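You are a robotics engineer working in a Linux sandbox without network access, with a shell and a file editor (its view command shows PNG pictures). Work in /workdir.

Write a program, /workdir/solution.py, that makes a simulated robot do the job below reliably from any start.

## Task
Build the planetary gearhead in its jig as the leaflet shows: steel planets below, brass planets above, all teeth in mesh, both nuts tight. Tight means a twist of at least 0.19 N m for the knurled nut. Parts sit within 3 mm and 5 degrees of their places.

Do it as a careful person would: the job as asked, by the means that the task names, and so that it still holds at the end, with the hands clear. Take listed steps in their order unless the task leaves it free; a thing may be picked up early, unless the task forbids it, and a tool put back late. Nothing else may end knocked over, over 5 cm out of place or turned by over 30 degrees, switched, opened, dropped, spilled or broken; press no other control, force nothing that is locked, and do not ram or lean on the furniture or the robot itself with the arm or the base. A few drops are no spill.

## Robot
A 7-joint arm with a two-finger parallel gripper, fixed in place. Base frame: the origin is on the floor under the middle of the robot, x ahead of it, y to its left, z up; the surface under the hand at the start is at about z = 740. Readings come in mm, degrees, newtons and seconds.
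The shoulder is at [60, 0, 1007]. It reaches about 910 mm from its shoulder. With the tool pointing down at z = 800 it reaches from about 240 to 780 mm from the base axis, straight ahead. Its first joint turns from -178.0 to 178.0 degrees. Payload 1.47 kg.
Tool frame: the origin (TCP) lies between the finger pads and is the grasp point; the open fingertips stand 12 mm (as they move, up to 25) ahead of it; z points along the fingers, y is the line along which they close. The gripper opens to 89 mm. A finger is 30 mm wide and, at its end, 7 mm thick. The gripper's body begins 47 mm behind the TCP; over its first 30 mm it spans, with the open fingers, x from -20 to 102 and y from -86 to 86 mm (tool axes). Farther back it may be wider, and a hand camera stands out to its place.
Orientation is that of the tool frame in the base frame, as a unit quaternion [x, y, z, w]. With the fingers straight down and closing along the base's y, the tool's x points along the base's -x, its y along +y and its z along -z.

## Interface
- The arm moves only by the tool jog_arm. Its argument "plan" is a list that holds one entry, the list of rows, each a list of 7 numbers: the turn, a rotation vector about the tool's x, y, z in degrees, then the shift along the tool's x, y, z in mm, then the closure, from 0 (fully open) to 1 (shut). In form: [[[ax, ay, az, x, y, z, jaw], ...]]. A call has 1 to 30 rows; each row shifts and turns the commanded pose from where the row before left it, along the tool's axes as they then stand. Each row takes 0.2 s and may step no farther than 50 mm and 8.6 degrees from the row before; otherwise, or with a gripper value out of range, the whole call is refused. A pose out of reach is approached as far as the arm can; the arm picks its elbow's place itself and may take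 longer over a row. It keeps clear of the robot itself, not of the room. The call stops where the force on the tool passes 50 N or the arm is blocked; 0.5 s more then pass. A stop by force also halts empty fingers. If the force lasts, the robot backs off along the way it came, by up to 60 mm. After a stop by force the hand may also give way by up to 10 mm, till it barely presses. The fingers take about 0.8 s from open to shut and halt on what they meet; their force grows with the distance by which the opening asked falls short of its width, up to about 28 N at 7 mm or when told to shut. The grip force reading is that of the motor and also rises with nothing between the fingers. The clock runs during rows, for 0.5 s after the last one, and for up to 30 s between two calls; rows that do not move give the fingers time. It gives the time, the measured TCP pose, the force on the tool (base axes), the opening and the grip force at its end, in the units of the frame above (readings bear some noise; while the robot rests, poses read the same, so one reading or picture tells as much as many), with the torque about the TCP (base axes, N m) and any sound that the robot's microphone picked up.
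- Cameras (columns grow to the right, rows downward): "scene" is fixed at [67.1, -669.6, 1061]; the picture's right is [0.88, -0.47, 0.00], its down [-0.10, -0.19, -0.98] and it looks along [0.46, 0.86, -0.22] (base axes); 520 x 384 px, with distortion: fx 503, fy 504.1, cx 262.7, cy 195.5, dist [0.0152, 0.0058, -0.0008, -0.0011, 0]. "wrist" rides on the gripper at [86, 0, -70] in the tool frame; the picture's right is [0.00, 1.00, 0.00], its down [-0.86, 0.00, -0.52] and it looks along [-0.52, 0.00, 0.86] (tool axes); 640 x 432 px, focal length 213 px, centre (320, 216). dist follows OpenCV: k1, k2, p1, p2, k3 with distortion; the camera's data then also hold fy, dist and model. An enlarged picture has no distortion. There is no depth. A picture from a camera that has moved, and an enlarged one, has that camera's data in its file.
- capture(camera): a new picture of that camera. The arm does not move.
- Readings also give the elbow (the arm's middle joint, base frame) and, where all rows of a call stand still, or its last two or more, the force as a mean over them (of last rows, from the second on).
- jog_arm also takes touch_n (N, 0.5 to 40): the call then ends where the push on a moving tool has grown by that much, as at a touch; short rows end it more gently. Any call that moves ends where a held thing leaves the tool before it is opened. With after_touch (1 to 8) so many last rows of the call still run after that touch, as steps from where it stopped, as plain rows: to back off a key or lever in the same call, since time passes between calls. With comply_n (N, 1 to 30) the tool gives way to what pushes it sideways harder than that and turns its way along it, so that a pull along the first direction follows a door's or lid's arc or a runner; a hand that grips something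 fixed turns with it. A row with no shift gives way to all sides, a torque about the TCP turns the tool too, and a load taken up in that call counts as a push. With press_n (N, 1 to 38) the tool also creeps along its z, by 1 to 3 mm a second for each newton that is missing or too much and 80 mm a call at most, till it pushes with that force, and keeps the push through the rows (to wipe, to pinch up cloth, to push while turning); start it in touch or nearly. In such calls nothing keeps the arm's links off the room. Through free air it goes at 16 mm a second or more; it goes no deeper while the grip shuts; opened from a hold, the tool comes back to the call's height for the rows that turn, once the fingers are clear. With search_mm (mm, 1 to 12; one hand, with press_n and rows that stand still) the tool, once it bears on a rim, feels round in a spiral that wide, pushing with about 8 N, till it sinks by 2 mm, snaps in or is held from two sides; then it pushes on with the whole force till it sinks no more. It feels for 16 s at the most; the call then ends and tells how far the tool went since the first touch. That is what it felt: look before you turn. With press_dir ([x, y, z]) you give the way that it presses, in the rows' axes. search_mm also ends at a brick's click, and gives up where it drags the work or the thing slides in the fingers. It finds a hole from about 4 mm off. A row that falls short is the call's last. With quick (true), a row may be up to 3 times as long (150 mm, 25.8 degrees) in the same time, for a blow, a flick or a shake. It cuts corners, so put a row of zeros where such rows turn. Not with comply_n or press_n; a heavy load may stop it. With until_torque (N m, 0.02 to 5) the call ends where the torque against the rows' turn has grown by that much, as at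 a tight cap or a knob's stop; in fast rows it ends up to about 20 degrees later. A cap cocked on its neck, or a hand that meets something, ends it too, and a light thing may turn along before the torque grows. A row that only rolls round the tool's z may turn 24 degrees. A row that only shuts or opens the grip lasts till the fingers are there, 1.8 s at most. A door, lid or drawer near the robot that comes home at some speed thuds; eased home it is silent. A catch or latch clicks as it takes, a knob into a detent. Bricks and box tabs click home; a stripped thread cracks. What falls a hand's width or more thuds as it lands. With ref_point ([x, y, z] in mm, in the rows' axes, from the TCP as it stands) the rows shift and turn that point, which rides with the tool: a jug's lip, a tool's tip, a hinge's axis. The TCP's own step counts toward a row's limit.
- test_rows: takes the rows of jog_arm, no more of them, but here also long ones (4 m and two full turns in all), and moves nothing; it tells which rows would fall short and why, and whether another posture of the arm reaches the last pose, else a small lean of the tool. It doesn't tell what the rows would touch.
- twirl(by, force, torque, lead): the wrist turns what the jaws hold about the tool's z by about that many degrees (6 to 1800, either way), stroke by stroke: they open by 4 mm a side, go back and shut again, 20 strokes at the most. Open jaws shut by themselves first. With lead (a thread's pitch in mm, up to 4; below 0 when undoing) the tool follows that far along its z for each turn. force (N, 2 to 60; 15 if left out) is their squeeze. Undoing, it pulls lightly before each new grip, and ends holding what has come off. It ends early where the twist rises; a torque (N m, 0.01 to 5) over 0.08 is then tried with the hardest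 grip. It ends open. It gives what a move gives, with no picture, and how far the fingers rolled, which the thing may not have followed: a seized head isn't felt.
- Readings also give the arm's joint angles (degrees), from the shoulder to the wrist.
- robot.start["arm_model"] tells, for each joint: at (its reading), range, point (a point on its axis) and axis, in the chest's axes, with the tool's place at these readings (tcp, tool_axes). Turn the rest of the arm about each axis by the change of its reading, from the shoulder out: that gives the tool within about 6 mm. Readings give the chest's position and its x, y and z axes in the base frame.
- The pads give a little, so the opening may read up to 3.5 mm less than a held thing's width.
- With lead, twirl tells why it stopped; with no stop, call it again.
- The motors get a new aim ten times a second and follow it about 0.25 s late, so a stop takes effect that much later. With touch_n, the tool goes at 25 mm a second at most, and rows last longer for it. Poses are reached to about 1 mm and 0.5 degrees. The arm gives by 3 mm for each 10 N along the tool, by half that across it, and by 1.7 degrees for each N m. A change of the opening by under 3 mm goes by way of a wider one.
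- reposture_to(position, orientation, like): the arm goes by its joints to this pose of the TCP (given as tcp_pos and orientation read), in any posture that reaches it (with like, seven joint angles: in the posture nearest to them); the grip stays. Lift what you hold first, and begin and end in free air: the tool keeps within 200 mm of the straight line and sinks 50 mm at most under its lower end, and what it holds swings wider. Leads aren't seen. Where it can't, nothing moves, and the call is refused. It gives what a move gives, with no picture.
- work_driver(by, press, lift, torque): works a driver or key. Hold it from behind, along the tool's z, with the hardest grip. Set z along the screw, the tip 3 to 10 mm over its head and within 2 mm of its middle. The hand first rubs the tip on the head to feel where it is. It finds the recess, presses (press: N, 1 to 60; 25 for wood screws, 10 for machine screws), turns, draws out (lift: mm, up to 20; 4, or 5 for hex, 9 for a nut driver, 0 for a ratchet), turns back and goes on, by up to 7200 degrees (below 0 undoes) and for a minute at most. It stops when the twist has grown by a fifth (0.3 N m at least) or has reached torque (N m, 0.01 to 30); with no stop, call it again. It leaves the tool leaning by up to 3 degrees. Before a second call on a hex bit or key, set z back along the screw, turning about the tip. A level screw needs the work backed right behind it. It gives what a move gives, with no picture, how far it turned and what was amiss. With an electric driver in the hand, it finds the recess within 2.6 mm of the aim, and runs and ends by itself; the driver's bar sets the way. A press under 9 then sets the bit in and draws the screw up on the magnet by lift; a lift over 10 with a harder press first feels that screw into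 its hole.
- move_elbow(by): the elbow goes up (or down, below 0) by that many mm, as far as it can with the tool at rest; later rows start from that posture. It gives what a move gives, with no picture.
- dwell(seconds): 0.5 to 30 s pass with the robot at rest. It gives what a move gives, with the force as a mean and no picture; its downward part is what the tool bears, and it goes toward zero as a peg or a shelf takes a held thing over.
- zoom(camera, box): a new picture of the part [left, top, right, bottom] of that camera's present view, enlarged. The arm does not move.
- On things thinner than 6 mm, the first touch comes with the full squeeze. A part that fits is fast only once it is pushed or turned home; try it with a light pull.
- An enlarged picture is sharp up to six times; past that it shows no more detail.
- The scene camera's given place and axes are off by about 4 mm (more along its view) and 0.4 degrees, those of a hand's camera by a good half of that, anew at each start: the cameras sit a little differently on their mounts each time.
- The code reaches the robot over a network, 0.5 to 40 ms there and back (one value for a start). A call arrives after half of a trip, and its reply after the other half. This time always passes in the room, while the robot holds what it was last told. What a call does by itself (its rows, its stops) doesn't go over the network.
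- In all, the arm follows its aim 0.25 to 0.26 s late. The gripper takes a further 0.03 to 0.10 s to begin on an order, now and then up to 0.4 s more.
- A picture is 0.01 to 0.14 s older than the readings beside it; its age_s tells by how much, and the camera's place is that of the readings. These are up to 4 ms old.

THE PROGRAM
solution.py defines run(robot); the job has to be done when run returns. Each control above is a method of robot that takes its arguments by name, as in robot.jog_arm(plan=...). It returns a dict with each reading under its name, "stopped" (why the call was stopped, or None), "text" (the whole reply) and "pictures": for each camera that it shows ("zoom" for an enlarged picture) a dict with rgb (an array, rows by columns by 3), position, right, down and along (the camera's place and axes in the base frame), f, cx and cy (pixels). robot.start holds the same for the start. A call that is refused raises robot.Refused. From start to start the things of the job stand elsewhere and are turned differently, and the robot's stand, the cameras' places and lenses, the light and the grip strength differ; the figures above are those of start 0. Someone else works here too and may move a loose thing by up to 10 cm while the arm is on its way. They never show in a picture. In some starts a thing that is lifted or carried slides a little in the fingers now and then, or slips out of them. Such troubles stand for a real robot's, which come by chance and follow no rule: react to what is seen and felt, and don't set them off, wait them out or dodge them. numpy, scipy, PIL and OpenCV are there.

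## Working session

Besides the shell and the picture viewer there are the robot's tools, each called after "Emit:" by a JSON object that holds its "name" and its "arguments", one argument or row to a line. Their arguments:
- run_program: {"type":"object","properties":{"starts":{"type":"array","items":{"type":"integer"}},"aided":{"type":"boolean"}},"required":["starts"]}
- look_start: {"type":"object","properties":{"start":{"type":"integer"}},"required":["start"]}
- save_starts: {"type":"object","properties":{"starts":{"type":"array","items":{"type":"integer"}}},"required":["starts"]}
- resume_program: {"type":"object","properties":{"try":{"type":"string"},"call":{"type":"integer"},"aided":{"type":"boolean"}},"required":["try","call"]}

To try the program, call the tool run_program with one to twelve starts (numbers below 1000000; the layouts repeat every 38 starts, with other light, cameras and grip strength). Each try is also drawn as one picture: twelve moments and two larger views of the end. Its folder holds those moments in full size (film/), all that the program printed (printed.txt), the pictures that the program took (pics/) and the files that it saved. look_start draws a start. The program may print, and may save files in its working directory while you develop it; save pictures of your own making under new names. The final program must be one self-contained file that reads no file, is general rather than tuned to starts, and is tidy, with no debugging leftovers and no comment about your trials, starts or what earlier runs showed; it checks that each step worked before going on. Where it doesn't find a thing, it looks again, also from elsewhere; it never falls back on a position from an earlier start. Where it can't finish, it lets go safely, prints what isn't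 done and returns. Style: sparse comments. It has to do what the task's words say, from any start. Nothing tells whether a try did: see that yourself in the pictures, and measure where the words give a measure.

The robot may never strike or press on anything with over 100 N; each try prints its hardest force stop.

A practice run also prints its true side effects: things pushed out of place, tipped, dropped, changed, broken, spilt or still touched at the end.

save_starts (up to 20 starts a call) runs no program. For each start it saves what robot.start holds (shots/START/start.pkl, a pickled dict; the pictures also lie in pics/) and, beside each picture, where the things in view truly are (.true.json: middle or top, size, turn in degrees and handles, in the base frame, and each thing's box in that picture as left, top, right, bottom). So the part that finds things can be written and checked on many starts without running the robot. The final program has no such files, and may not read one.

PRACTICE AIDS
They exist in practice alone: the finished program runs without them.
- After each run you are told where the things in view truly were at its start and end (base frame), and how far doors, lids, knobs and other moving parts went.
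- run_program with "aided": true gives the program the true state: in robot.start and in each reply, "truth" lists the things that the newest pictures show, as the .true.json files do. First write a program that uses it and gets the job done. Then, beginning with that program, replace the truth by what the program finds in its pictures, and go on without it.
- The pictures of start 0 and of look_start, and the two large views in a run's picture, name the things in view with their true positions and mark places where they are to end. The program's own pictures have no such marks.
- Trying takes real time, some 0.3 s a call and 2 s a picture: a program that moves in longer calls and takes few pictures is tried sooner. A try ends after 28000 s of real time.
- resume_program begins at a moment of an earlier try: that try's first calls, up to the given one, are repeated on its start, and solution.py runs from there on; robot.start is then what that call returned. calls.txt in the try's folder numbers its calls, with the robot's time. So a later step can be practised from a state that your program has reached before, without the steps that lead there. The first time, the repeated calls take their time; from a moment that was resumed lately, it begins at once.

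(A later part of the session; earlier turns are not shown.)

```bash
cd /workdir; cat dev/b_arm.py dev/b_parts.py
```

```text
# ---------------------------------------------------------------- the arm

OPEN = 89.0
SHOULDER = np.array([60.0, 0.0, 1007.0])
FLIP = np.diag([1.0, -1.0, -1.0])
CAMERA = np.array([86.0, 0.0, -70.0])
LEVEL = np.zeros(3)
ROLL_LIMIT = 160.0
STRETCH = (150.0, 638.0)


class Trouble(Exception):
    pass


def tip_ahead(gap):
    """How far the fingertips stand ahead of the TCP."""
    return np.sqrt(55.0 ** 2 - (gap / 2 - 9.0) ** 2) - 30.0


def azimuth(p):
    return float(np.degrees(np.arctan2(p[1] - SHOULDER[1], p[0] - SHOULDER[0])))


def hand_boxes(shut, wide):
    """Room that the hand needs between two openings: x from, x to, |y| from, |y| to, farthest z."""
    tip, out = max(tip_ahead(shut), tip_ahead(wide)), wide / 2
    boxes = [(-15, 15, shut / 2, out + 7, tip), (-11, 11, shut / 2, out + 14, tip - 8.5),
             (-24, 30, -1, 52, -47), (28, 104, -1, 22, -47), (-48, 104, -1, 56, -77)]
    for rise in range(0, 36, 4):
        outer = min(out + 16 + (rise + 2) * (1.58 - 0.01 * wide), 58 + 0.33 * wide)
        boxes.append((-13, 13, shut / 2 - rise, outer, tip - 41 - rise))
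    return np.array(boxes, float)


def clearance(tool, boxes, points):
    """Least distance (below 0: overlap) of the points from the hand, as it comes along its z."""
    local = (points - tool.p) @ tool.R
    local = local[(np.abs(local[:, 1]) < 110) & (np.abs(local[:, 0] - 28) < 100)]
    if not len(local):
        return 25.0
    x, y, z = local[:, :1], np.abs(local[:, 1:2]), local[:, 2:]
    apart = np.stack([np.maximum(boxes[:, 0] - x, x - boxes[:, 1]), np.maximum(boxes[:, 2] - y, y - boxes[:, 3]),
                      z - boxes[:, 4]])
    distance = np.linalg.norm(np.maximum(apart, 0), axis=0) + np.minimum(apart.max(0), 0)
    return float(min(distance.min(), 25.0))


class Aim(Pose):
    """A tool pose. The heading of the tool's x is not wrapped, so it also fixes the wrist's roll."""

    def __init__(self, p, heading, lean=LEVEL):
        self.heading, self.lean = float(heading), np.array(lean, float)
        super().__init__(p, rot(lean) @ rot_z(heading) @ FLIP)

    @staticmethod
    def of(pose, near=None):
        near = azimuth(pose.p) if near is None else near
        turned = Pose(pose.p, pose.R @ FLIP)
        return Aim(pose.p, near + wrap(turned.yaw - near), lean_of(turned.R[:, 2]))

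    def shifted(self, by):
        return Aim(self.p + by, self.heading, self.lean)

    def at_height(self, z):
        return self.shifted(UP * (z - self.p[2]))

    def backed(self, by):
        return self.shifted(-by * self.R[:, 2])

    def toward(self, other, t, turn=None):
        turn = t if turn is None else turn
        return Aim(self.p + t * (other.p - self.p), self.heading + turn * (other.heading - self.heading),
                   self.lean + turn * (other.lean - self.lean))

    def stretch(self):
        """Distance of the wrist from the shoulder."""
        flange = self.p - 247.0 * self.R[:, 2]
        inward = SHOULDER - flange
        inward = unit(inward - (inward @ self.R[:, 2]) * self.R[:, 2])
        return float(np.linalg.norm(flange + 76.0 * inward - SHOULDER))

    def in_reach(self):
        return STRETCH[0] < self.stretch() < STRETCH[1] - 4 and abs(azimuth(self.p) - self.heading) <= ROLL_LIMIT

    def pulled_in(self):
        """The nearest aim at this height that the arm reaches."""
        turn = azimuth(self.p)
        aim = Aim(self.p, turn + np.clip(self.heading - turn, -ROLL_LIMIT, ROLL_LIMIT), self.lean)
        for _ in range(3):
            aim = aim.shifted(polar(np.clip(aim.stretch(), *STRETCH) - aim.stretch(), turn))
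        return aim


class Arm:
    """pose is the last reading; aim is the commanded pose, from which rows go on."""

    def __init__(self, robot):
        self.robot = robot
        self.mount = np.zeros(6)
        self.jaw = 0.0
        self.read(robot.start)
        view = View(robot.start['pictures']['wrist'], self.mount)
        self.camera = Pose(CAMERA, self.pose.R.T @ view.told.R)
        self.offset = view.told.p - self.pose.apply(CAMERA)
        self.focal, self.centre, self.size = view.f, view.centre, view.size

    def read(self, reply, expected=None, steady=False):
        measured = Pose(reply['tcp_pos'], Rotation.from_quat(reply['orientation']).as_matrix())
        near = azimuth(measured.p) - reply['joint angles'][6] if expected is None else expected.heading
        self.pose = Aim.of(measured, near)
        self.gap = float(reply['finger_gap'])
        self.force = np.array(reply.get('mean force', reply['force']), float)
        self.reply = reply
        if expected is None or reply['stopped'] or np.linalg.norm(rotvec(expected.R.T @ measured.R)) > 0.8:
            self.aim = self.pose
        else:
            steady = steady and np.linalg.norm(expected.p - measured.p) < 1.3
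            self.aim = expected.toward(self.pose, 0.4 if steady else 1.0, 0.3)
        return reply

    def run(self, rows, **options):
        rows = np.array(rows, float)
        for i in range(0, len(rows), 30):
            batch, expected = rows[i:i + 30], self.aim
            for row in batch:
                expected = Aim.of(expected * Pose(row[3:6], rot(row[:3])), expected.heading)
            steady = 'comply_n' in options or not batch[:, :6].any()
            if self.read(self.robot.jog_arm(plan=[batch.tolist()], **options), expected, steady)['stopped']:
                break
        return self.reply['stopped']

    def still(self, count=1):
        return [[0, 0, 0, 0, 0, 0, self.jaw]] * count

    def rows_through(self, aims, step, turn=8.0):
        rows, last = [], self.aim
        for aim in aims:
            tipping = np.linalg.norm(aim.lean - last.lean)
            count = max(np.linalg.norm(aim.p - last.p) / step, (abs(aim.heading - last.heading) + tipping) / turn)
            count = max(1, int(np.ceil(count)))
            previous = last
            for i in range(count):
                here = last.toward(aim, (i + 1) / count)
                change = previous.inverse() * here
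                rows.append([*rotvec(change.R), *change.p, self.jaw])
                previous = here
            last = aim
        return rows

    def move(self, *aims, step=40.0, **options):
        return self.run(self.rows_through(aims, step) + self.still(), **options)

    def glide(self, aim, step=5.0, comply=30.0, **options):
        """A short move in the compliant mode, which lands more exactly."""
        return self.run(self.rows_through([aim], step, 3.0), comply_n=comply, **options)

    def settle(self, aim):
        for _ in range(3):
            self.glide(aim)
            if np.linalg.norm((aim.p - self.aim.p) * [1, 1, 0.5]) < 0.25:
                return

    def press(self, force, rows, **options):
        self.run(self.still(rows), press_n=force, **options)

    def set_gap(self, gap):
        self.jaw = float(np.clip(1 - gap / OPEN, 0, 1))
        self.run(self.still(2))

    def unwind(self, aim):
        """Goes by the joints to the aim, with the elbow up."""
        turn = azimuth(aim.p)
        self.read(self.robot.reposture_to(
            position=aim.p.tolist(), orientation=Rotation.from_matrix(aim.R).as_quat().tolist(),
            like=[turn, 0.0, 0.0, 110.0, 0.0, 70.0, turn - aim.heading]), aim)

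    def look(self, point, radius):
        """An enlarged picture of the ball about the point."""
        d = (self.pose * self.camera).inverse().apply(point)
        middle = self.centre + self.focal * d[:2] / d[2]
        half = radius * self.focal * np.linalg.norm(d) / d[2] ** 2
        half = np.clip(half / self.size[1], 1 / 12, 0.5) * self.size
        middle = np.clip(middle, half, self.size - half)
        box = [int(round(v)) for v in (*(middle - half), *(middle + half))]
        return View(self.robot.zoom(camera='wrist', box=box)['pictures']['zoom'], self.mount, self.offset)


# ---------------------------------------------------------------- the parts

def disc_points(radius, z, at=(0, 0), step=3.0):
    out = [[at[0], at[1], z]]
    for r in np.arange(radius, 0.1, -2 * step):
        out += [polar(r, a, z) + [at[0], at[1], 0] for a in np.linspace(0, 360, int(6.3 * r / step) + 5)[1:]]
    return np.array(out)


def box_points(x0, x1, y0, y1, z, step=4.0):
    x, y = np.meshgrid(np.linspace(x0, x1, int((x1 - x0) / step) + 2), np.linspace(y0, y1, int((y1 - y0) / step) + 2))
    return np.c_[x.ravel(), y.ravel(), np.full(x.size, z)]


def eared_points(z):
    return np.vstack([disc_points(30, z), box_points(29, 48, -8, 8, z), box_points(-48, -29, -8, 8, z)])


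def carrier_points(top):
    pins = [disc_points(2.5, top + 11.6, polar(PIN_RADIUS, a)) for a in (0, 120, 240)]
    return np.vstack([disc_points(21.3, top)] + pins)


def either_end(*angles):
    return [a + end for a in angles for end in (0, 180)]


class Kind:
    """A kind of thing; lengths in mm from the middle of its foot.

    face: height of its main face; circles: radii of round edges there; patch: radii between which it has its colour;
    period: the turn after which it looks the same; usual: how crisply its model fits as a rule; tops: upper surface;
    width: between the fingers; tip: height of the fingertips; grips: headings of the hand.
    """

    def __init__(self, name, label, count, colour, face, circles, patch, period, usual, tops,
                 width=0.0, tip=0.0, grips=()):
        self.label, self.count, self.colour, self.face = label, count, colour, face
        self.circles, self.patch, self.period, self.usual, self.tops = circles, patch, period, usual, tops
        self.width, self.tip, self.grips = width, tip, grips
        self.name, self.shape = name, SHAPES[name]
        self.radius = float(np.hypot(tops[:, 0], tops[:, 1]).max())
        self.height = float(tops[:, 2].max())


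ANY = list(range(0, 360, 15))
BETWEEN_TEETH = list(range(15, 360, 30))
CLEAR_OF_EARS = either_end(0, 12, -12, 24, -24, 36, -36)
STUD_TOPS = np.vstack([disc_points(3, 95, (s * STUD, 0)) for s in (1, -1)])
PLANET_TOPS = disc_points(9.65, 12, step=2)

JIG = Kind('jig', 'jig', 1, 'grey', JIG_TOP, (18.75,), (20, 24), 180, 0.4,
           np.vstack([box_points(-49, 49, -25.5, 25.5, JIG_TOP), box_points(-73.5, 73.5, -47, 47, 13),
                      box_points(34, 46, -15, 15, JIG_TOP + 6), box_points(-46, -34, -15, 15, JIG_TOP + 6)]))
STAND = Kind('stand', 'carrier stand', 1, 'blue', 24, (10.5,), (14, 22), 360, 0.5, box_points(-108, 32, -26, 42, 24))
HOUSING = Kind('housing', 'output housing', 1, 'blue', 28, (29.8, 12.85, 7.9), (17, 27), 180, 0.37,
               np.vstack([eared_points(28), STUD_TOPS]), 60, 17, either_end(0, 10, -10))
OUTPUT = Kind('output', 'output carrier', 1, 'grey', 52.2, (21.0,), (2, 12), 120, 0.3,
              carrier_points(52.2), 42.6, 46, ANY)
MIDDLE = Kind('middle', 'middle carrier', 1, 'grey', 20.4, (21.0,), (2, 12), 120, 0.32,
              carrier_points(20.4), 42.6, 15, ANY)
STEEL = Kind('steel', 'steel planet', 3, 'grey', 12, (6.58, 3.4), (4.2, 5.8), 30, 0.4,
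             PLANET_TOPS, 19, 4.5, BETWEEN_TEETH)
BRASS = Kind('brass', 'brass planet', 3, 'brass', 12, (6.58, 3.4), (4.2, 5.8), 30, 0.45,
             PLANET_TOPS, 19, 4.5, BETWEEN_TEETH)
RING = Kind('ring', 'toothed ring', 2, 'grey', 21.4, (29.8, 27.3), (28.2, 29), 180, 0.46,
            eared_points(21.5), 60, 6, CLEAR_OF_EARS)
SUN = Kind('sun', 'sun gear', 1, 'grey', 32, (5.6,), (0.5, 3), 30, 0.3,
           np.vstack([disc_points(9.65, 14), disc_points(6, 33)]), 12, 18, ANY)
COVER = Kind('cover', 'input cover', 1, 'blue', 11, (29.8, 17.58), (20, 27), 180, 0.47,
             np.vstack([eared_points(10), disc_points(17.6, 12)]), 60, 2, CLEAR_OF_EARS)
NUT = Kind('nut', 'knurled nut', 2, 'brass', 20, (12.08, 3.2), (4.5, 10.5), 15, 0.5, disc_points(12.5, 20), 25, 9, ANY)
PARTS = (HOUSING, OUTPUT, MIDDLE, STEEL, BRASS, RING, SUN, COVER, NUT)


class Part:
    """fit: 1 where its model fits the pictures as well as usual."""

    def __init__(self, kind, pose, fit=1.0):
        self.kind, self.pose, self.fit = kind, pose, fit

    @property
    def face(self):
        return self.pose.apply(UP * self.kind.face)

    @property
    def tops(self):
        return self.pose.apply(self.kind.tops)

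    def covers(self, other, view):
        """Whether the other's middle lies within this one's outline, in the view or from straight above."""
        outline = self.pose.apply(self.kind.tops[self.kind.tops[:, 2] < self.kind.face + 15])
        if outside(outline[:, :2], other.face[None, :2])[0] < 0:
            return True
        if self.kind in (JIG, STAND) and other.kind in (OUTPUT, MIDDLE):
            return False
        return outside(view.project(outline), view.project(other.face[None]))[0] < 0

    def clashes(self, other, view):
        return self.covers(other, view) or other.covers(self, view)


def grip_of(kind, heading, offset=0.0, lean=0.0, at=None, width=None):
    """The tool's pose in the part's frame. lean tips the fingers toward the heading; at: where their tips go."""
    if at is None:
        at = UP * max(kind.tip, 1.5 + 15 * np.sin(np.radians(lean)))
    return Aim(at - polar(offset, heading), heading, polar(-lean, heading + 90)).backed(tip_ahead(width or kind.width))
```

```bash
cd /workdir; cat dev/b_find.py; cat dev/z_log.py; cat dev/lib.py
```

```text
# ---------------------------------------------------------------- finding things

class Plan:
    """A square grid over a piece of the bench."""

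    def __init__(self, low, high, step):
        self.step = step
        self.xy = np.stack(np.meshgrid(np.arange(low[0], high[0], step), np.arange(low[1], high[1], step)), -1)

    @staticmethod
    def under(view, step):
        corners = view.on_plane(np.array([[0, 0], [0, 1], [1, 0], [1, 1]]) * view.size, BENCH_Z)[:, :2]
        below = view.camera.p[:2]
        return Plan(np.maximum(corners.min(0), below - 380), np.minimum(corners.max(0), below + 380), step)

    def at(self, z):
        return np.dstack([self.xy, np.broadcast_to(z, self.xy.shape[:2])])

    def draw(self, view, z, image):
        pixels = view.project(self.at(z))
        return view.sample(pixels, image), view.inside(pixels, 2)


def edge_field(rgb):
    """Edge strength (0 to 1) times the cosine and the sine of twice the edges' direction."""
    gx, gy = cv2.Sobel(rgb, -1, 1, 0) / 4, cv2.Sobel(rgb, -1, 0, 1) / 4
    c, s = cv2.transform(gx * gx - gy * gy, np.ones((1, 3))), cv2.transform(gx * gy, np.full((1, 3), 2.0))
    size = np.sqrt(cv2.magnitude(c, s)) + 1e-3
    return [v / (size * (size + 12.0)) for v in (c, s)]


def circle_score(field, radii):
    n = int(max(radii)) + 3
    x, y = np.meshgrid(np.arange(-n, n + 1.0), np.arange(-n, n + 1.0))
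    band = sum(np.exp(-((np.hypot(x, y) - r) / 0.7) ** 2) / np.sqrt(r) for r in radii)
    band, turn = band / band.sum(), 2 * np.arctan2(y, x)
    return sum(cv2.filter2D(f, -1, (band * w).astype(np.float32), borderType=cv2.BORDER_CONSTANT)
               for f, w in zip(field, (np.cos(turn), np.sin(turn))))


def colour_name(rgb):
    r, g, b = rgb + 6.0
    if r > 1.22 * b and r > 0.92 * g:
        return 'brass'
    if b > 1.22 * max(r, g):
        return 'blue'
    return 'green' if g > 1.2 * r and g > b else 'grey'


def has_colour(view, kind, pose):
    points = [polar(r, a, kind.face) for r in np.linspace(*kind.patch, 3) for a in range(5, 360, 20)]
    return colour_name(np.median(view.sample(view.project(pose.apply(points))), axis=0)) == kind.colour


def crispness(shape, view, pose):
    """Edge strength across the model's edges less that along them, so that clutter counts for nothing."""
    points, tangents, ridge = shape.seen_from(pose.inverse().apply(view.camera.p))
    points, tangents = pose.apply(points), tangents @ pose.R.T
    seen = view.inside(view.project(points), 5)
    across = view.response(points, tangents, ridge, np.array([-0.15, 0, 0.15]))[0].max(-1)
    along = view.response(points, np.cross(tangents, unit(points - view.camera.p)), ridge & False, np.zeros(1))[0]
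    return float((np.where(ridge, across, across - along[:, 0]) * seen).sum() / max(seen.sum(), 0.7 * len(seen)))


def shows(view, part):
    """Whether the view takes in the part's middle, from steeply enough."""
    rim = part.face + [polar(min(part.kind.radius, 22), a) for a in range(0, 360, 60)]
    return view.inside(view.project(rim), 3).all() and unit(view.camera.p - part.face)[2] > 0.74


def candidates(view, kinds, foot, least):
    """Things of these kinds that the round edges and the colours in the view suggest."""
    plan, fields, out = Plan.under(view, 0.7), {}, []
    for kind in kinds:
        z = foot + round(kind.face)
        if z not in fields:
            rgb, seen = plan.draw(view, z, view.smooth)
            fields[z] = [f * seen for f in edge_field(rgb)]
        score = circle_score(fields[z], np.array(kind.circles) / plan.step)
        peaks = np.argwhere((score >= cv2.dilate(score, np.ones((15, 15)))) & (score > least))
        parts = [Part(kind, upright([*plan.xy[i, j], foot]), score[i, j]) for i, j in peaks]
        parts = [p for p in parts if shows(view, p) and has_colour(view, kind, p.pose)]
        out += sorted(parts, key=lambda p: -p.fit)[:kind.count + 5]
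    return out


def judge(part, views, sigma=STANDING, reaches=(1.2, 0.8, 0.5)):
    """Fits the part to all views that show it, and rates the fit."""
    shape, views = part.kind.shape, [v for v in views if shows(v, part)]
    if not views:
        return Part(part.kind, part.pose, 0.0)
    pose, _ = refine(shape, views, part.pose, sigma, reaches)
    fits = [crispness(shape, v, pose) * has_colour(v, part.kind, pose) for v in views]
    return Part(part.kind, pose, (np.mean(fits) * 0.8 + max(fits) * 0.2) / part.kind.usual)


def recognise(views, kinds, foot, known=(), propped=False):
    """Rated guesses at the things in the views; a propped thing may stand a little raised and tilted."""
    out = list(known)
    for view in views:
        for part in candidates(view, kinds, foot, 0.3 if propped else 0.38):
            kind = part.kind
            if any(p.kind is kind and p.fit > 0.7 and np.linalg.norm(p.pose.p - part.pose.p) < 4 for p in out):
                continue
            part.pose = best_turn(kind.shape, view, part.pose, kind.period, min(3.0, 90 / kind.radius), 0.3)
            if propped:
                part = judge(part, [view], (50, 50, 5, 5, 5, 50), (2.0, 1.2, 0.8, 0.5))
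            if crispness(kind.shape, view, part.pose) > 0.25 * kind.usual:
                out.append(judge(part, views, FREE, (3.0, 2.0, 1.2, 0.8, 0.5)) if propped else judge(part, views))
    return out


def sort_out(guesses, views, counts, fixed=(), unseen=()):
    """The best guesses that do not explain the same spot, no more of a kind than there are."""
    out = []
    for part in sorted([*guesses, *unseen], key=lambda p: -(min(p.fit, 0.8) if p in unseen else p.fit)):
        view = min(views, key=lambda v: np.linalg.norm(v.camera.p - part.face))
        rivals = [p for p in [*out, *fixed] if np.linalg.norm(p.face - part.face) < 150]
        if (part.fit > 0.5 and sum(p.kind is part.kind for p in out) < counts[part.kind]
                and not any(p.clashes(part, view) for p in rivals)):
            out.append(part)
    return out


class Ground:
    """Where bare bench has been seen, and the tall things (leaflet, bin) behind it."""

    def __init__(self):
        self.plan = Plan((150, -750), (1100, 750), 2.0)
        self.bare = np.zeros(self.plan.xy.shape[:2], bool)
        self.yellow = self.bare.copy()
        self.tall = np.zeros((0, 3))

    def add(self, views):
        for view in views:
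            rgb, seen = self.plan.draw(view, BENCH_Z, cv2.GaussianBlur(view.smooth, (0, 0), 1.0) + 10)
            rough = cv2.morphologyEx(np.log(rgb), cv2.MORPH_GRADIENT, np.ones((3, 3))).max(-1) > 0.16
            count, patch = cv2.connectedComponents((seen & ~rough).astype(np.uint8), connectivity=4)
            green = (rgb[..., 1] > 1.2 * rgb[..., 0]) & (rgb[..., 1] > rgb[..., 2])
            size, greens = np.bincount(patch.ravel(), minlength=count), np.bincount(patch[green], minlength=count)
            self.bare |= ((size > 500) & (greens > 0.25 * size))[patch] & (patch > 0)
            self.yellow |= seen & (rgb[..., :2].min(-1) > 1.7 * rgb[..., 2])
        disc = cv2.getStructuringElement(cv2.MORPH_ELLIPSE, (41, 41))
        covered = cv2.morphologyEx((~self.bare).astype(np.uint8), cv2.MORPH_OPEN, disc) > 0
        behind = covered & (self.plan.xy[..., 0] > 740)
        inward = cv2.distanceTransform(behind.astype(np.uint8), cv2.DIST_L2, 5) * self.plan.step
        height = np.minimum(2.3 * inward, 300)
        walls = cv2.morphologyEx((self.yellow & behind).astype(np.uint8), cv2.MORPH_OPEN, np.ones((7, 7)))
        height = np.maximum(height, 110.0 * cv2.dilate(walls, np.ones((9, 9))))
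        self.tall = self.plan.at(BENCH_Z + height)[::3, ::3][((height > 0) & (inward < 150))[::3, ::3]]




# ---- development logging
import pickle as _pk, time as _time, os as _os
np.set_printoptions(precision=2, suppress=True, linewidth=220)
_LOG = []
_FITS = []


class _Rec:
    def __init__(self, robot, replay=None, upto=0):
        self._r, self.Refused = robot, robot.Refused
        self._replay, self._upto, self._n = replay, upto, 0
        self.start = replay[0][2] if replay else robot.start
        _LOG.append(('start', {}, self.start))

    def __getattr__(self, name):
        def call(**k):
            self._n += 1
            if self._n <= self._upto:
                n, _, out = self._replay[self._n]
                assert n == name, ('replay differs', self._n, n, name)
                if isinstance(out, str):
                    _LOG.append((name, k, out))
                    raise self.Refused(out)
                out = dict(out)
                out['pictures'] = {c: dict(p, rgb=cv2.imdecode(p['rgb'], 1)) for c, p in out['pictures'].items()}
            else:
                try:
                    out = getattr(self._r, name)(**k)
                except self.Refused as e:
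                    _LOG.append((name, k, str(e)))
                    raise
            keep = dict(out)
            keep['pictures'] = {c: dict(p, rgb=cv2.imencode('.png', np.asarray(p['rgb']))[1]) for c, p in out.get('pictures', {}).items()}
            _LOG.append((name, k, keep))
            return out
        return call


def note(*a):
    print('[%d]' % (len(_LOG) - 1), *[round(float(x), 2) if isinstance(x, (float, np.floating)) else x for x in a])


def keep_fit(tag, kind, view, pose):
    _FITS.append((tag, kind, len(_LOG) - 1, view.camera.p, view.camera.R, pose.p, pose.R))


_run = run


def run(robot):
    replay = _pk.load(open(REPLAY[0], 'rb'))[0] if REPLAY else None
    t = _time.time()
    try:
        _run(_Rec(robot, replay, REPLAY[1] if REPLAY else 0))
    finally:
        _pk.dump((_LOG, _FITS), open('log.pkl', 'wb'))
        print('real', round(_time.time() - t), 's')
import json,time
exec(open('/workdir/dev/show.py').read().split("if __name__")[0])
for f in ('b_arm','b_parts','b_find'): exec(open('/workdir/dev/%s.py'%f).read())
np.set_printoptions(precision=2,suppress=True,linewidth=220)
NAMES = {'output housing': ('housing', 0), 'output carrier': ('output', 90), 'middle carrier': ('middle', 90), 'sun gear': ('sun', 15),
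         'steel planet gear': ('steel', 0), 'brass planet gear': ('brass', 0), 'toothed ring': ('ring', 0), 'input cover': ('cover', 0), 'knurled nut': ('nut', 0)}
def truth(L,n=0): return [(NAMES[t['name']][0],np.array(t['centre'][:2]),t['yaw']+NAMES[t['name']][1]) for t in L[n][2]['truth'] if t['name'] in NAMES]
def zooms(L):
    st=L[0][2];off=np.array(st['pictures']['wrist']['position'])-Pose(st['tcp_pos'],Rotation.from_quat(st['orientation']).as_matrix()).apply(CAMERA)
    return [(n,View(picture(L,n),np.zeros(6),off)) for n in range(1,len(L)) if L[n][0]=='zoom' and L[n][1]['camera']=='wrist']
def loadrun(name): return pickle.load(open('/workdir/runs/%s/log.pkl'%name,'rb'))

KINDS={k.name:k for k in PARTS+(JIG,STAND)}
def tcp_at(L,n):
    while isinstance(L[n][2],str) or 'tcp_pos' not in L[n][2]: n-=1
    o=L[n][2];return Pose(o['tcp_pos'],Rotation.from_quat(o['orientation']).as_matrix())
def fit_view(L,f,n=None):
    """view n with the same correction as the logged fit f"""
    v0=View(picture(L,f[2]),np.zeros(6));true=Pose(f[3],f[4])
    if n is None: v0.camera=true;return v0
    v=View(picture(L,n),np.zeros(6))
    st=L[0][2];off=np.array(st['pictures']['wrist']['position'])-tcp_at(L,0).apply(CAMERA)
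    m=v0.told.shifted(-off).inverse()*true
    v.camera=v.told.shifted(-off)*m
    return v
def prev_zoom(L,n):
    n-=1
    while L[n][0]!='zoom': n-=1
    return n
```

```bash
cd /workdir; sed -n 1,330p dev/c_task.py
```

```text
# ---------------------------------------------------------------- the work cell

THINGS = PARTS + (STAND,)
FOOT = SHOULDER * [1, 1, 0] + UP * BENCH_Z


def risk(room):
    return float(np.exp(-room / 2.0))


def near(points, centre, radius=150.0):
    return points[np.linalg.norm((points - centre)[:, :2], axis=1) < radius]


class Cell:
    """Keeps track of the things on the bench and moves the hand among them."""

    def __init__(self, robot):
        self.robot, self.arm, self.ground = robot, Arm(robot), Ground()
        self.jig = None
        self.loose, self.built = [], []
        self.part = self.held = None

    @property
    def bench(self):
        return self.jig.p[2] if self.jig else BENCH_Z

    def obstacles(self, *without):
        return np.vstack([self.ground.tall] + [p.tops for p in self.loose + self.built if p not in without])

    def safe_height(self, aims):
        arm, opening = self.arm, OPEN * (1 - self.arm.jaw)
        boxes = hand_boxes(0, max(opening, arm.gap))
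        boxes[0, 4] = tip_ahead(min(opening, arm.gap) if self.part is None else arm.gap)
        if self.part:
            body = self.held.apply(np.vstack([self.part.kind.tops, self.part.kind.tops * [1, 1, 0]]))
            boxes = np.vstack([boxes, [body[:, 0].min() - 3, body[:, 0].max() + 3, -1,
                                       np.abs(body[:, 1]).max() + 3, body[:, 2].max() + 1]])
        points, z = self.obstacles(), self.bench + boxes[:, 4].max() + 16
        for aim in aims:
            local = near(points, aim.p, 200)
            while clearance(aim.at_height(z), boxes, local) < 12 and z < BENCH_Z + 320:
                z += 5
        return z

    def travel(self, aim):
        """Goes up, across over all that is in the way, and down to the aim."""
        arm = self.arm
        count = int(np.linalg.norm(aim.p - arm.aim.p) / 15 + abs(aim.heading - arm.aim.heading) / 10) + 2
        z = self.safe_height([arm.aim.toward(aim, t) for t in np.linspace(0, 1, count)])
        stop = arm.move(*[a.at_height(max(z, a.p[2])).pulled_in() for a in (arm.aim, aim)], aim)
        if np.linalg.norm(arm.pose.p - aim.p) > 12:
            raise Trouble(f'the arm fell short of its aim ({stop})')

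    def view_from(self, point, heading, height, back=0.0, side=0.0, roll=0.0):
        aim = Aim([0, 0, 0], heading, polar(roll, heading))
        eye = point + rot(aim.lean) @ rot_z(heading) @ [back, side, height]
        aim = aim.shifted(eye - aim.R @ CAMERA).pulled_in()
        while self.safe_height([aim]) > BENCH_Z + 200 and aim.stretch() > 500:
            aim = aim.shifted(polar(-15, azimuth(aim.p)))
        self.travel(aim.at_height(max(aim.p[2], self.safe_height([aim]))).pulled_in())

    def two_views(self, point, heading, height, radius):
        views = []
        first = np.sign((self.arm.pose.p - point) @ polar(1, heading + 90)) or 1
        for side in (first, -first):
            self.view_from(point, heading, height, 0.5 * radius, 0.22 * height * side)
            views.append(self.arm.look(point, radius))
        return views

    def sweep(self, height=330.0, turn=90.0):
        """Pictures of the whole bench."""
        views = []
        for bearing in np.linspace(45, -45, 7) * (1 if self.arm.pose.p[1] > 0 else -1):
            aim = Aim([0, 0, 0], bearing + turn)
            aim = aim.shifted(FOOT + polar(540, bearing, height) + polar(50, bearing + turn) - aim.R @ CAMERA)
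            if self.jig or views:
                self.travel(aim)
            else:
                self.arm.unwind(aim)
            views += [self.arm.look(FOOT + polar(r, bearing), 145) for r in (395, 690)]
        self.ground.add(views)
        return views

    def find_jig(self):
        """Finds the jig and, on its locators, the error of the camera's mount; then all loose things."""
        for turn in (90, -90, 0):
            views = self.sweep(turn=turn)
            self.loose = sort_out(recognise(views, [JIG], BENCH_Z), views, {JIG: 1})
            if not self.loose:
                continue
            guess, close = self.loose[0].pose, []
            top = guess.apply(UP * JIG_TOP)
            self.loose = [Part(HOUSING, guess.shifted([x, y, 0])) for x in (-90, 0, 90) for y in (-90, 0, 90)]
            for heading, *place in ((90, 175, 0, 0, 0), (90, 190, 86, 0, 20), (135, 260, 60, 0, 0),
                                    (30, 185, 40, 0, -20), (-30, 185, 40, 0, 20), (-90, 175, 0, 0, 0),
                                    (-135, 260, 100, 0, 0), (-90, 190, 86, 0, -20)):
                self.view_from(top, heading, *place)
                close.append(self.arm.look(top, 62))
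            guess = judge(Part(JIG, guess), close[:1], reaches=(5, 3, 2, 1.2)).pose
            jig, mount, count, error = calibrate(close, guess, np.zeros(6))
            note('jig', jig.p, jig.yaw, mount, count, error)
            self.loose = []
            if count >= 12 and error < 0.3:
                self.jig, self.arm.mount, self.built = jig, mount, [Part(JIG, jig)]
                for view in views:
                    view.correct(mount)
                return self.take_stock(views, True)
        raise Trouble('the jig was not found')

    def take_stock(self, views, whole=False):
        """Brings the list of loose things up to date with the views."""
        counts = {k: k.count - sum(p.kind is k for p in self.built + [self.part] if p) for k in THINGS}
        kinds = [k for k in THINGS if counts[k] > 0]
        unseen = [p for p in self.loose if not whole and not all(shows(v, p) for v in views)]
        known = [judge(p, views) for p in self.loose if p not in unseen]
        guesses = recognise(views, kinds, self.bench, known)
        found = sort_out(guesses, views, counts, self.built, unseen)
        doubtful = [k for k in kinds if sum(p.kind is k and p.fit > 0.65 for p in found) < counts[k]]
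        if doubtful:
            guesses = recognise(views, doubtful, self.bench + 8, guesses, True)
            found = sort_out(guesses, views, counts, self.built, unseen)
        self.loose = found
        note('stock', len(found), [k.name for k in doubtful], ' '.join('%s %.2f' % (p.kind.name[:3], p.fit) for p in found if p not in unseen))
        for p in found:
            if p not in unseen and not whole:
                keep_fit('stock', p.kind.name, views[-1], p.pose)

    def locate(self, kind, choose):
        """A freshly seen loose part of that kind."""
        for attempt in range(8):
            parts = [p for p in self.loose if p.kind is kind]
            if parts:
                guess = choose(parts)
                turn = azimuth(guess.pose.p)
                heading = turn + np.clip(self.arm.aim.heading - turn + 70 * (attempt % 3), -120, 120)
                views = self.two_views(guess.pose.p, heading, 250, 85)
                self.ground.add(views)
                self.take_stock(views)
                parts = [p for p in self.loose if p.kind is kind and all(shows(v, p) for v in views)]
                if parts:
                    return choose(parts)
            if not any(p.kind is kind for p in self.loose):
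                self.take_stock(self.sweep(turn=(90, -90, 0)[attempt % 3]), True)
        raise Trouble(f'no {kind.label} was found')

    def free_spot(self, part):
        spots = np.array([FOOT + polar(r, a) for r in range(360, 640, 20) for a in range(-42, 43, 3)])
        spots = spots[spots[:, 0] > 400]
        points = self.obstacles()[:, :2]
        room = np.array([np.linalg.norm(points - s[:2], axis=1).min() for s in spots]) - part.kind.radius
        best = spots[np.argmax(np.minimum(room, 55) - 0.04 * np.linalg.norm(spots - part.pose.p, axis=1))]
        return np.r_[best[:2], self.bench]


# ---------------------------------------------------------------- handling

class Hand(Cell):
    """Picks parts up and puts them in place."""

    def place_costs(self, kind, target, offset, points, slack):
        boxes, out = hand_boxes(kind.width, kind.width + slack), {}
        for heading in kind.grips:
            aim = Aim.of(target * grip_of(kind, heading, offset))
            if aim.in_reach():
                out[heading] = (risk(clearance(aim, boxes, points)) + 0.004 * abs(offset)
                                + 2e-4 * abs(aim.heading - azimuth(aim.p)))
        return out

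    def pick_cost(self, part, grip, points, width):
        aim = Aim.of(part.pose * grip)
        if not (aim.in_reach() and aim.backed(25).in_reach()):
            return np.inf
        return risk(clearance(aim, hand_boxes(width, width + 8), points) - 2) + 2e-4 * abs(aim.heading - azimuth(aim.p))

    def direct_grip(self, part, target, slack):
        """The grip that suits both the part's place and its target, that target turned to suit, and the pick's cost."""
        kind, points, options = part.kind, self.obstacles(part), []
        here, there = near(points, part.pose.p), near(points, target.p)
        for offset in (0, 3, -3, 6, -6) if kind in (STEEL, BRASS) else (0,):
            places = self.place_costs(kind, target, offset, there, slack)
            for heading in kind.grips:
                pick = self.pick_cost(part, grip_of(kind, heading, offset), here, kind.width)
                pick += 0.004 * abs(wrap(heading, 180)) * (kind.period == 180)
                options += [(pick + cost, cost - min(places.values()) + pick, heading, offset, h - heading)
                            for h, cost in places.items() if (h - heading) % kind.period == 0]
        total, avoidable, heading, offset, turn = min(options)
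        note('plan', kind.name, total, avoidable, heading, offset, turn)
        return grip_of(kind, heading, offset), target * upright([0, 0, 0], turn), avoidable

    def any_grip(self, part, points):
        """The best grip for just moving the part, its width and its cost; the hand leans to reach far."""
        kind, options = part.kind, []
        holds = [(None, kind.width, kind.grips)]
        if kind is HOUSING:
            holds += [(np.array([s * STUD, 0, 52.0]), 5, ANY) for s in (1, -1)]
        if kind in (RING, COVER):
            holds = [(None, kind.width, kind.grips + either_end(45, -45))]
        for (at, width, headings), lean in itertools.product(holds, range(0, 36, 4)):
            for heading in headings if at is not None or kind is not HOUSING or not lean else ():
                if lean and abs(wrap(part.pose.yaw + heading - azimuth(part.pose.p))) > 65:
                    continue
                grip = grip_of(kind, heading, 0, lean, at, width)
                own = points if at is None else np.vstack([points, part.pose.apply(-at * [1, 1, 0] + UP * 95)])
                cost = self.pick_cost(part, grip, own, width) + 0.01 * lean
                options.append((cost, len(options), grip, width))
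        cost, _, grip, width = min(options)
        return grip, width, cost

    def make_room(self, part):
        """Moves the part to a free spot within reach, or first a neighbour that is in the fingers' way."""
        def best(p, *without):
            return self.any_grip(p, near(self.obstacles(p, *without), p.pose.p, 220))

        options = [(best(part)[2], part)]
        if options[0][0] > 1.0:
            others = [p for p in self.loose if p is not part and p.kind is not STAND
                      and np.linalg.norm(p.pose.p - part.pose.p) < p.kind.radius + part.kind.radius + 45]
            options += [(best(p)[2] + best(part, p)[2] + 0.3, p) for p in others]
        cost, part = min(options, key=lambda option: option[0])
        grip, width, _ = best(part)
        note('make room', part.kind.name, cost, grip.heading, grip.lean, width)
        if not np.isfinite(cost):
            raise Trouble(f'the {part.kind.label} is out of reach')
        self.pick(part, grip, width)
        self.set_down()

    def pick(self, part, grip, width):
        arm, kind = self.arm, part.kind
        rise = 25.0 if kind is HOUSING else kind.height - kind.tip + 10
        if width < 10:
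            rise = 52.0
        arm.jaw = 1 - (width + 8) / OPEN
        self.travel(Aim.of(part.pose * grip).backed(rise))
        view = arm.look(part.face, kind.radius + 6)
        old = part.pose
        pose, _ = refine(kind.shape, [view], best_shift(kind.shape, view, part.pose, 2, 0.5))
        fit = crispness(kind.shape, view, pose) / kind.usual
        keep_fit('before', kind.name, view, pose)
        note('before', kind.name, pose.p, pose.p - old.p, wrap(pose.yaw - old.yaw), 'fit', fit)
        if fit < 0.35:
            raise Trouble(f'the {kind.label} is no longer where it was')
        part.pose = Pose(pose.p, old.R) if kind is NUT else pose
        aim = Aim.of(part.pose * grip)
        arm.settle(aim.backed(rise))
        arm.glide(aim, touch_n=5)
        if np.linalg.norm(arm.pose.p - aim.p) > 3.5:
            arm.glide(aim.backed(rise))
            raise Trouble(f'the fingers met something beside the {kind.label}')
        arm.set_gap(0)
        note('gripped', arm.pose.p - aim.p, arm.gap, arm.force)
        if abs(arm.gap - width) > 3:
            arm.set_gap(max(width, arm.gap) + 8)
            arm.glide(aim.backed(rise))
            raise Trouble(f'the grip on the {kind.label} failed')
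        self.loose.remove(part)
        self.part, self.held, self.width = part, arm.pose.inverse() * part.pose, arm.gap
        arm.glide(arm.aim.shifted(UP * 15), step=8)
        self.in_hand()

    def check_grip(self):
        if self.arm.gap < 0.6 * self.width:
            label, self.part = self.part.kind.label, None
            raise Trouble(f'the {label} slipped out of the fingers')

    def in_hand(self):
        """Measures how the part sits in the fingers."""
        self.check_grip()
        arm, part, shape = self.arm, self.part, self.part.kind.shape
        old = part.pose = arm.pose * self.held
        view = arm.look(part.face, part.kind.radius + 4)
        pose = best_shift(shape, view, part.pose, 1.5, 0.5)
        pose, _ = refine(shape, [view], pose, (50, 50, 0.1, 1, 1, 0.01 if part.kind is NUT else 50), axes=arm.pose.R)
        free, _ = refine(shape, [view], pose, FREE)
        part.pose, self.held = pose, arm.pose.inverse() * pose
        keep_fit('hand', part.kind.name, view, pose)
        note('hand', part.kind.name, (pose.p - old.p) @ arm.pose.R, rotvec(pose.R @ old.R.T) @ arm.pose.R, 'fit', crispness(shape, view, pose) / part.kind.usual,
             'free', (free.p - pose.p) @ arm.pose.R, 'gap', arm.gap)

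    def carry_to(self, pose):
        self.travel(Aim.of(pose * self.held.inverse()))
        self.in_hand()
        aim = Aim.of(pose * self.held.inverse())
        self.arm.settle(aim)
        return aim

    def height_over(self, target):
        self.check_grip()
        self.part.pose = self.arm.pose * self.held
        return self.part.pose.p[2] - target.p[2]

    def release(self, slack):
        arm, part = self.arm, self.part
        if arm.force[2] > 2.5:
            arm.glide(arm.aim.shifted(UP * 0.25 * arm.force[2]))
        arm.set_gap(self.width + slack)
        self.part = None
        arm.glide(arm.aim.backed(20), step=7)
        return part

    def set_down(self):
        arm, part = self.arm, self.part
        for _ in range(3):
            spot = self.free_spot(part)
            turn = np.clip(arm.aim.heading - azimuth(arm.aim.p), -120, 120) + azimuth(spot) - arm.aim.heading
            target = upright(spot, (arm.pose * self.held).yaw + turn)
            above = self.carry_to(target.shifted(UP * 12))
            arm.glide(above.shifted(-UP * 22), step=2, touch_n=3)
            note('set down', self.height_over(target), spot)
            if self.height_over(target) < 7:
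                break
            self.take_stock(self.two_views(spot, arm.aim.heading, 250, 85))
        self.loose.append(Part(self.release(8).kind, target))

    def fetch(self, kind, target, slack):
        """Picks up a part of that kind; returns the target, turned to suit the grip."""
        def choose(parts):
            return min(parts, key=lambda p: np.linalg.norm(p.pose.p - FOOT - polar(480, 0)) - 200 * min(p.fit, 0.8))

        for moves_left in (2, 1, 0):
            part = self.locate(kind, choose)
            grip, turned, cost = self.direct_grip(part, target, slack)
            if cost < 1.0 or (np.isfinite(cost) and not moves_left):
                self.pick(part, grip, kind.width)
                return turned
            self.make_room(part)
        raise Trouble(f'the {kind.label} could not be gripped')

    def insert(self, target, rise):
        """Lowers the held part into its place, feeling for the way in where it stops short."""
```

```bash
cd /workdir; sed -n 330,800p dev/c_task.py
```

```text
        """Lowers the held part into its place, feeling for the way in where it stops short."""
        arm = self.arm
        for twist in (0, 0, 10, -10) if self.part.kind in (MIDDLE, SUN) else (0, 0, 0):
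            above = self.carry_to((target * upright([0, 0, 0], twist)).shifted(UP * rise))
            note('above', arm.pose.p - above.p, above.lean)
            arm.glide(above.shifted(-UP * (rise + 5)), step=3, comply=2, touch_n=5)
            for options in ({'comply_n': 1}, {'search_mm': 2}) * 2:
                note('insert', self.part.kind.name, self.height_over(target), self.part.pose.p - target.p, arm.force, (arm.reply['stopped'] or '')[17:50])
                if self.height_over(target) < 3.5:
                    return
                arm.press(7, 2 if 'search_mm' in options else 12, **options)
            if self.height_over(target) < 3.5:
                return
            arm.glide(arm.aim.at_height(above.p[2]), comply=2)
        raise Trouble(f'the {self.part.kind.label} would not go in')

    def inspect(self, part, *others):
        """Measures a part of the stack, and others beside it, from two sides."""
        radius = max(np.linalg.norm(p.face - part.face) + p.kind.radius for p in (part, *others)) + 4
        views = self.two_views(part.face, self.arm.aim.heading, 175, min(radius, 50))
        for p in (part, *others):
            old = p.pose
            small = p.kind.period < 120
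            seen = judge(Part(p.kind, best_shift(p.kind.shape, views[0], p.pose, 1.5, 0.5)), views,
                         (50, 50, 50, 0.01, 0.01, 50) if small else FREE, (1.2, 0.8, 0.5, 0.35, 0.35))
            p.pose, p.fit = seen.pose, seen.fit
            keep_fit('placed', p.kind.name, views[-1], p.pose)
            note('inspect', p.kind.name, p.pose.p - self.built[min(1, len(self.built) - 1)].pose.p, 'moved', p.pose.p - old.p, 'yaw', p.pose.yaw, wrap(p.pose.yaw - old.yaw), 'tilt', p.pose.tilt, 'fit', p.fit)


# ---------------------------------------------------------------- the job

class Job(Hand):
    def put(self, kind, target, rise, slack=6, others=()):
        for _ in range(5):
            try:
                self.insert(self.fetch(kind, target, slack), rise)
                part = self.release(slack)
                self.built.append(part)
                self.inspect(part, *others)
                return part
            except Trouble as trouble:
                note('TROUBLE', trouble)
                self.robot.capture(camera='scene')
                if self.part:
                    self.set_down()
        raise Trouble(f'the {kind.label} is not in its place')

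    def level(self, z, turn=0.0):
        return self.base * upright(UP * z, turn)

    def pin_pose(self, carrier, i):
        """Where a planet goes, turned so that its teeth will meet those of the ring."""
        turn = carrier.pose.yaw - self.base.yaw
        return upright(carrier.pose.apply(polar(PIN_RADIUS, 120 * i, carrier.kind.face)), self.base.yaw - 2 * turn)

    def planets(self, kind, carrier):
        def cost(order):
            total, points = 0.0, near(self.obstacles(), carrier.face, 130)
            for i in order:
                target = self.pin_pose(carrier, i)
                total += min(min(self.place_costs(kind, target, d, points, 4).values()) for d in (0, 3, -3, 6, -6))
                points = np.vstack([points, target.apply(kind.tops)])
            return total

        return [self.put(kind, self.pin_pose(carrier, i), 16, 4, [carrier])
                for i in min(itertools.permutations(range(3)), key=cost)]

    def sun_pose(self, planets, z):
        """The place between the planets, turned so that the teeth meet their gaps."""
        middle = np.mean([p.pose.p for p in planets], axis=0)
        turns = [2 * np.degrees(np.arctan2(*(p.pose.p - middle)[1::-1])) - p.pose.yaw + 15 for p in planets]
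        turn = np.degrees(np.angle(np.exp(12j * np.radians(turns)).sum())) / 12
        note('sun pose', middle - self.base.p, wrap(np.array(turns) - self.base.yaw, 30))
        return upright([*middle[:2], self.base.p[2] + z], turn)

    def nut(self, side):
        arm = self.arm
        target = self.fetch(NUT, self.base * upright([side * STUD, 0, 67]), 8)
        above = self.carry_to(target.shifted(UP * 5))
        arm.glide(above.shifted(-UP * 20), step=2, comply=2, touch_n=4)
        note('nut touch', self.height_over(self.base), self.part.pose.p - target.p, arm.force)
        arm.press(5, 8, comply_n=1)
        note('nut press', self.height_over(self.base), self.part.pose.p - target.p, arm.force)
        for _ in range(8):
            self.robot.zoom(camera='scene', box=[220, 150, 400, 283])
            arm.read(self.robot.twirl(by=1800, force=15, torque=0.28, lead=1.0))
            note('twirl', (arm.pose * self.held).p - target.p, arm.gap, arm.reply['text'].split('chest axes')[1].split('\n')[1:])
            if arm.reply['stopped']:
                break
        arm.jaw = 1 - arm.gap / OPEN
        self.part.pose = upright([*target.p[:2], self.base.p[2] + 53])
        self.built.append(self.release(10))
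        self.inspect(self.built[-1])

    def build(self):
        self.find_jig()
        housing = self.put(HOUSING, self.jig.shifted(UP * 26), 22)
        self.base = upright(housing.pose.apply(UP * 28), housing.pose.yaw)
        output = self.put(OUTPUT, self.level(-44.2, 24), 49)
        steel = self.planets(STEEL, output)
        self.put(RING, self.level(0), 72, others=steel)
        target = self.sun_pose(steel, 8.5)
        turn = self.base.yaw + 21 + wrap(target.yaw - 15 - self.base.yaw - 21, 30)
        middle = self.put(MIDDLE, upright(target.p, turn), 17)
        brass = self.planets(BRASS, middle)
        self.put(RING, self.level(21.5), 51, others=brass)
        self.put(SUN, self.sun_pose(brass, 29), 17, others=brass)
        self.put(COVER, self.level(43), 29)
        for side in (1, -1):
            self.nut(side)


def run(robot):
    try:
        Job(robot).build()
    except Trouble as trouble:
        print('Not finished:', trouble)
```

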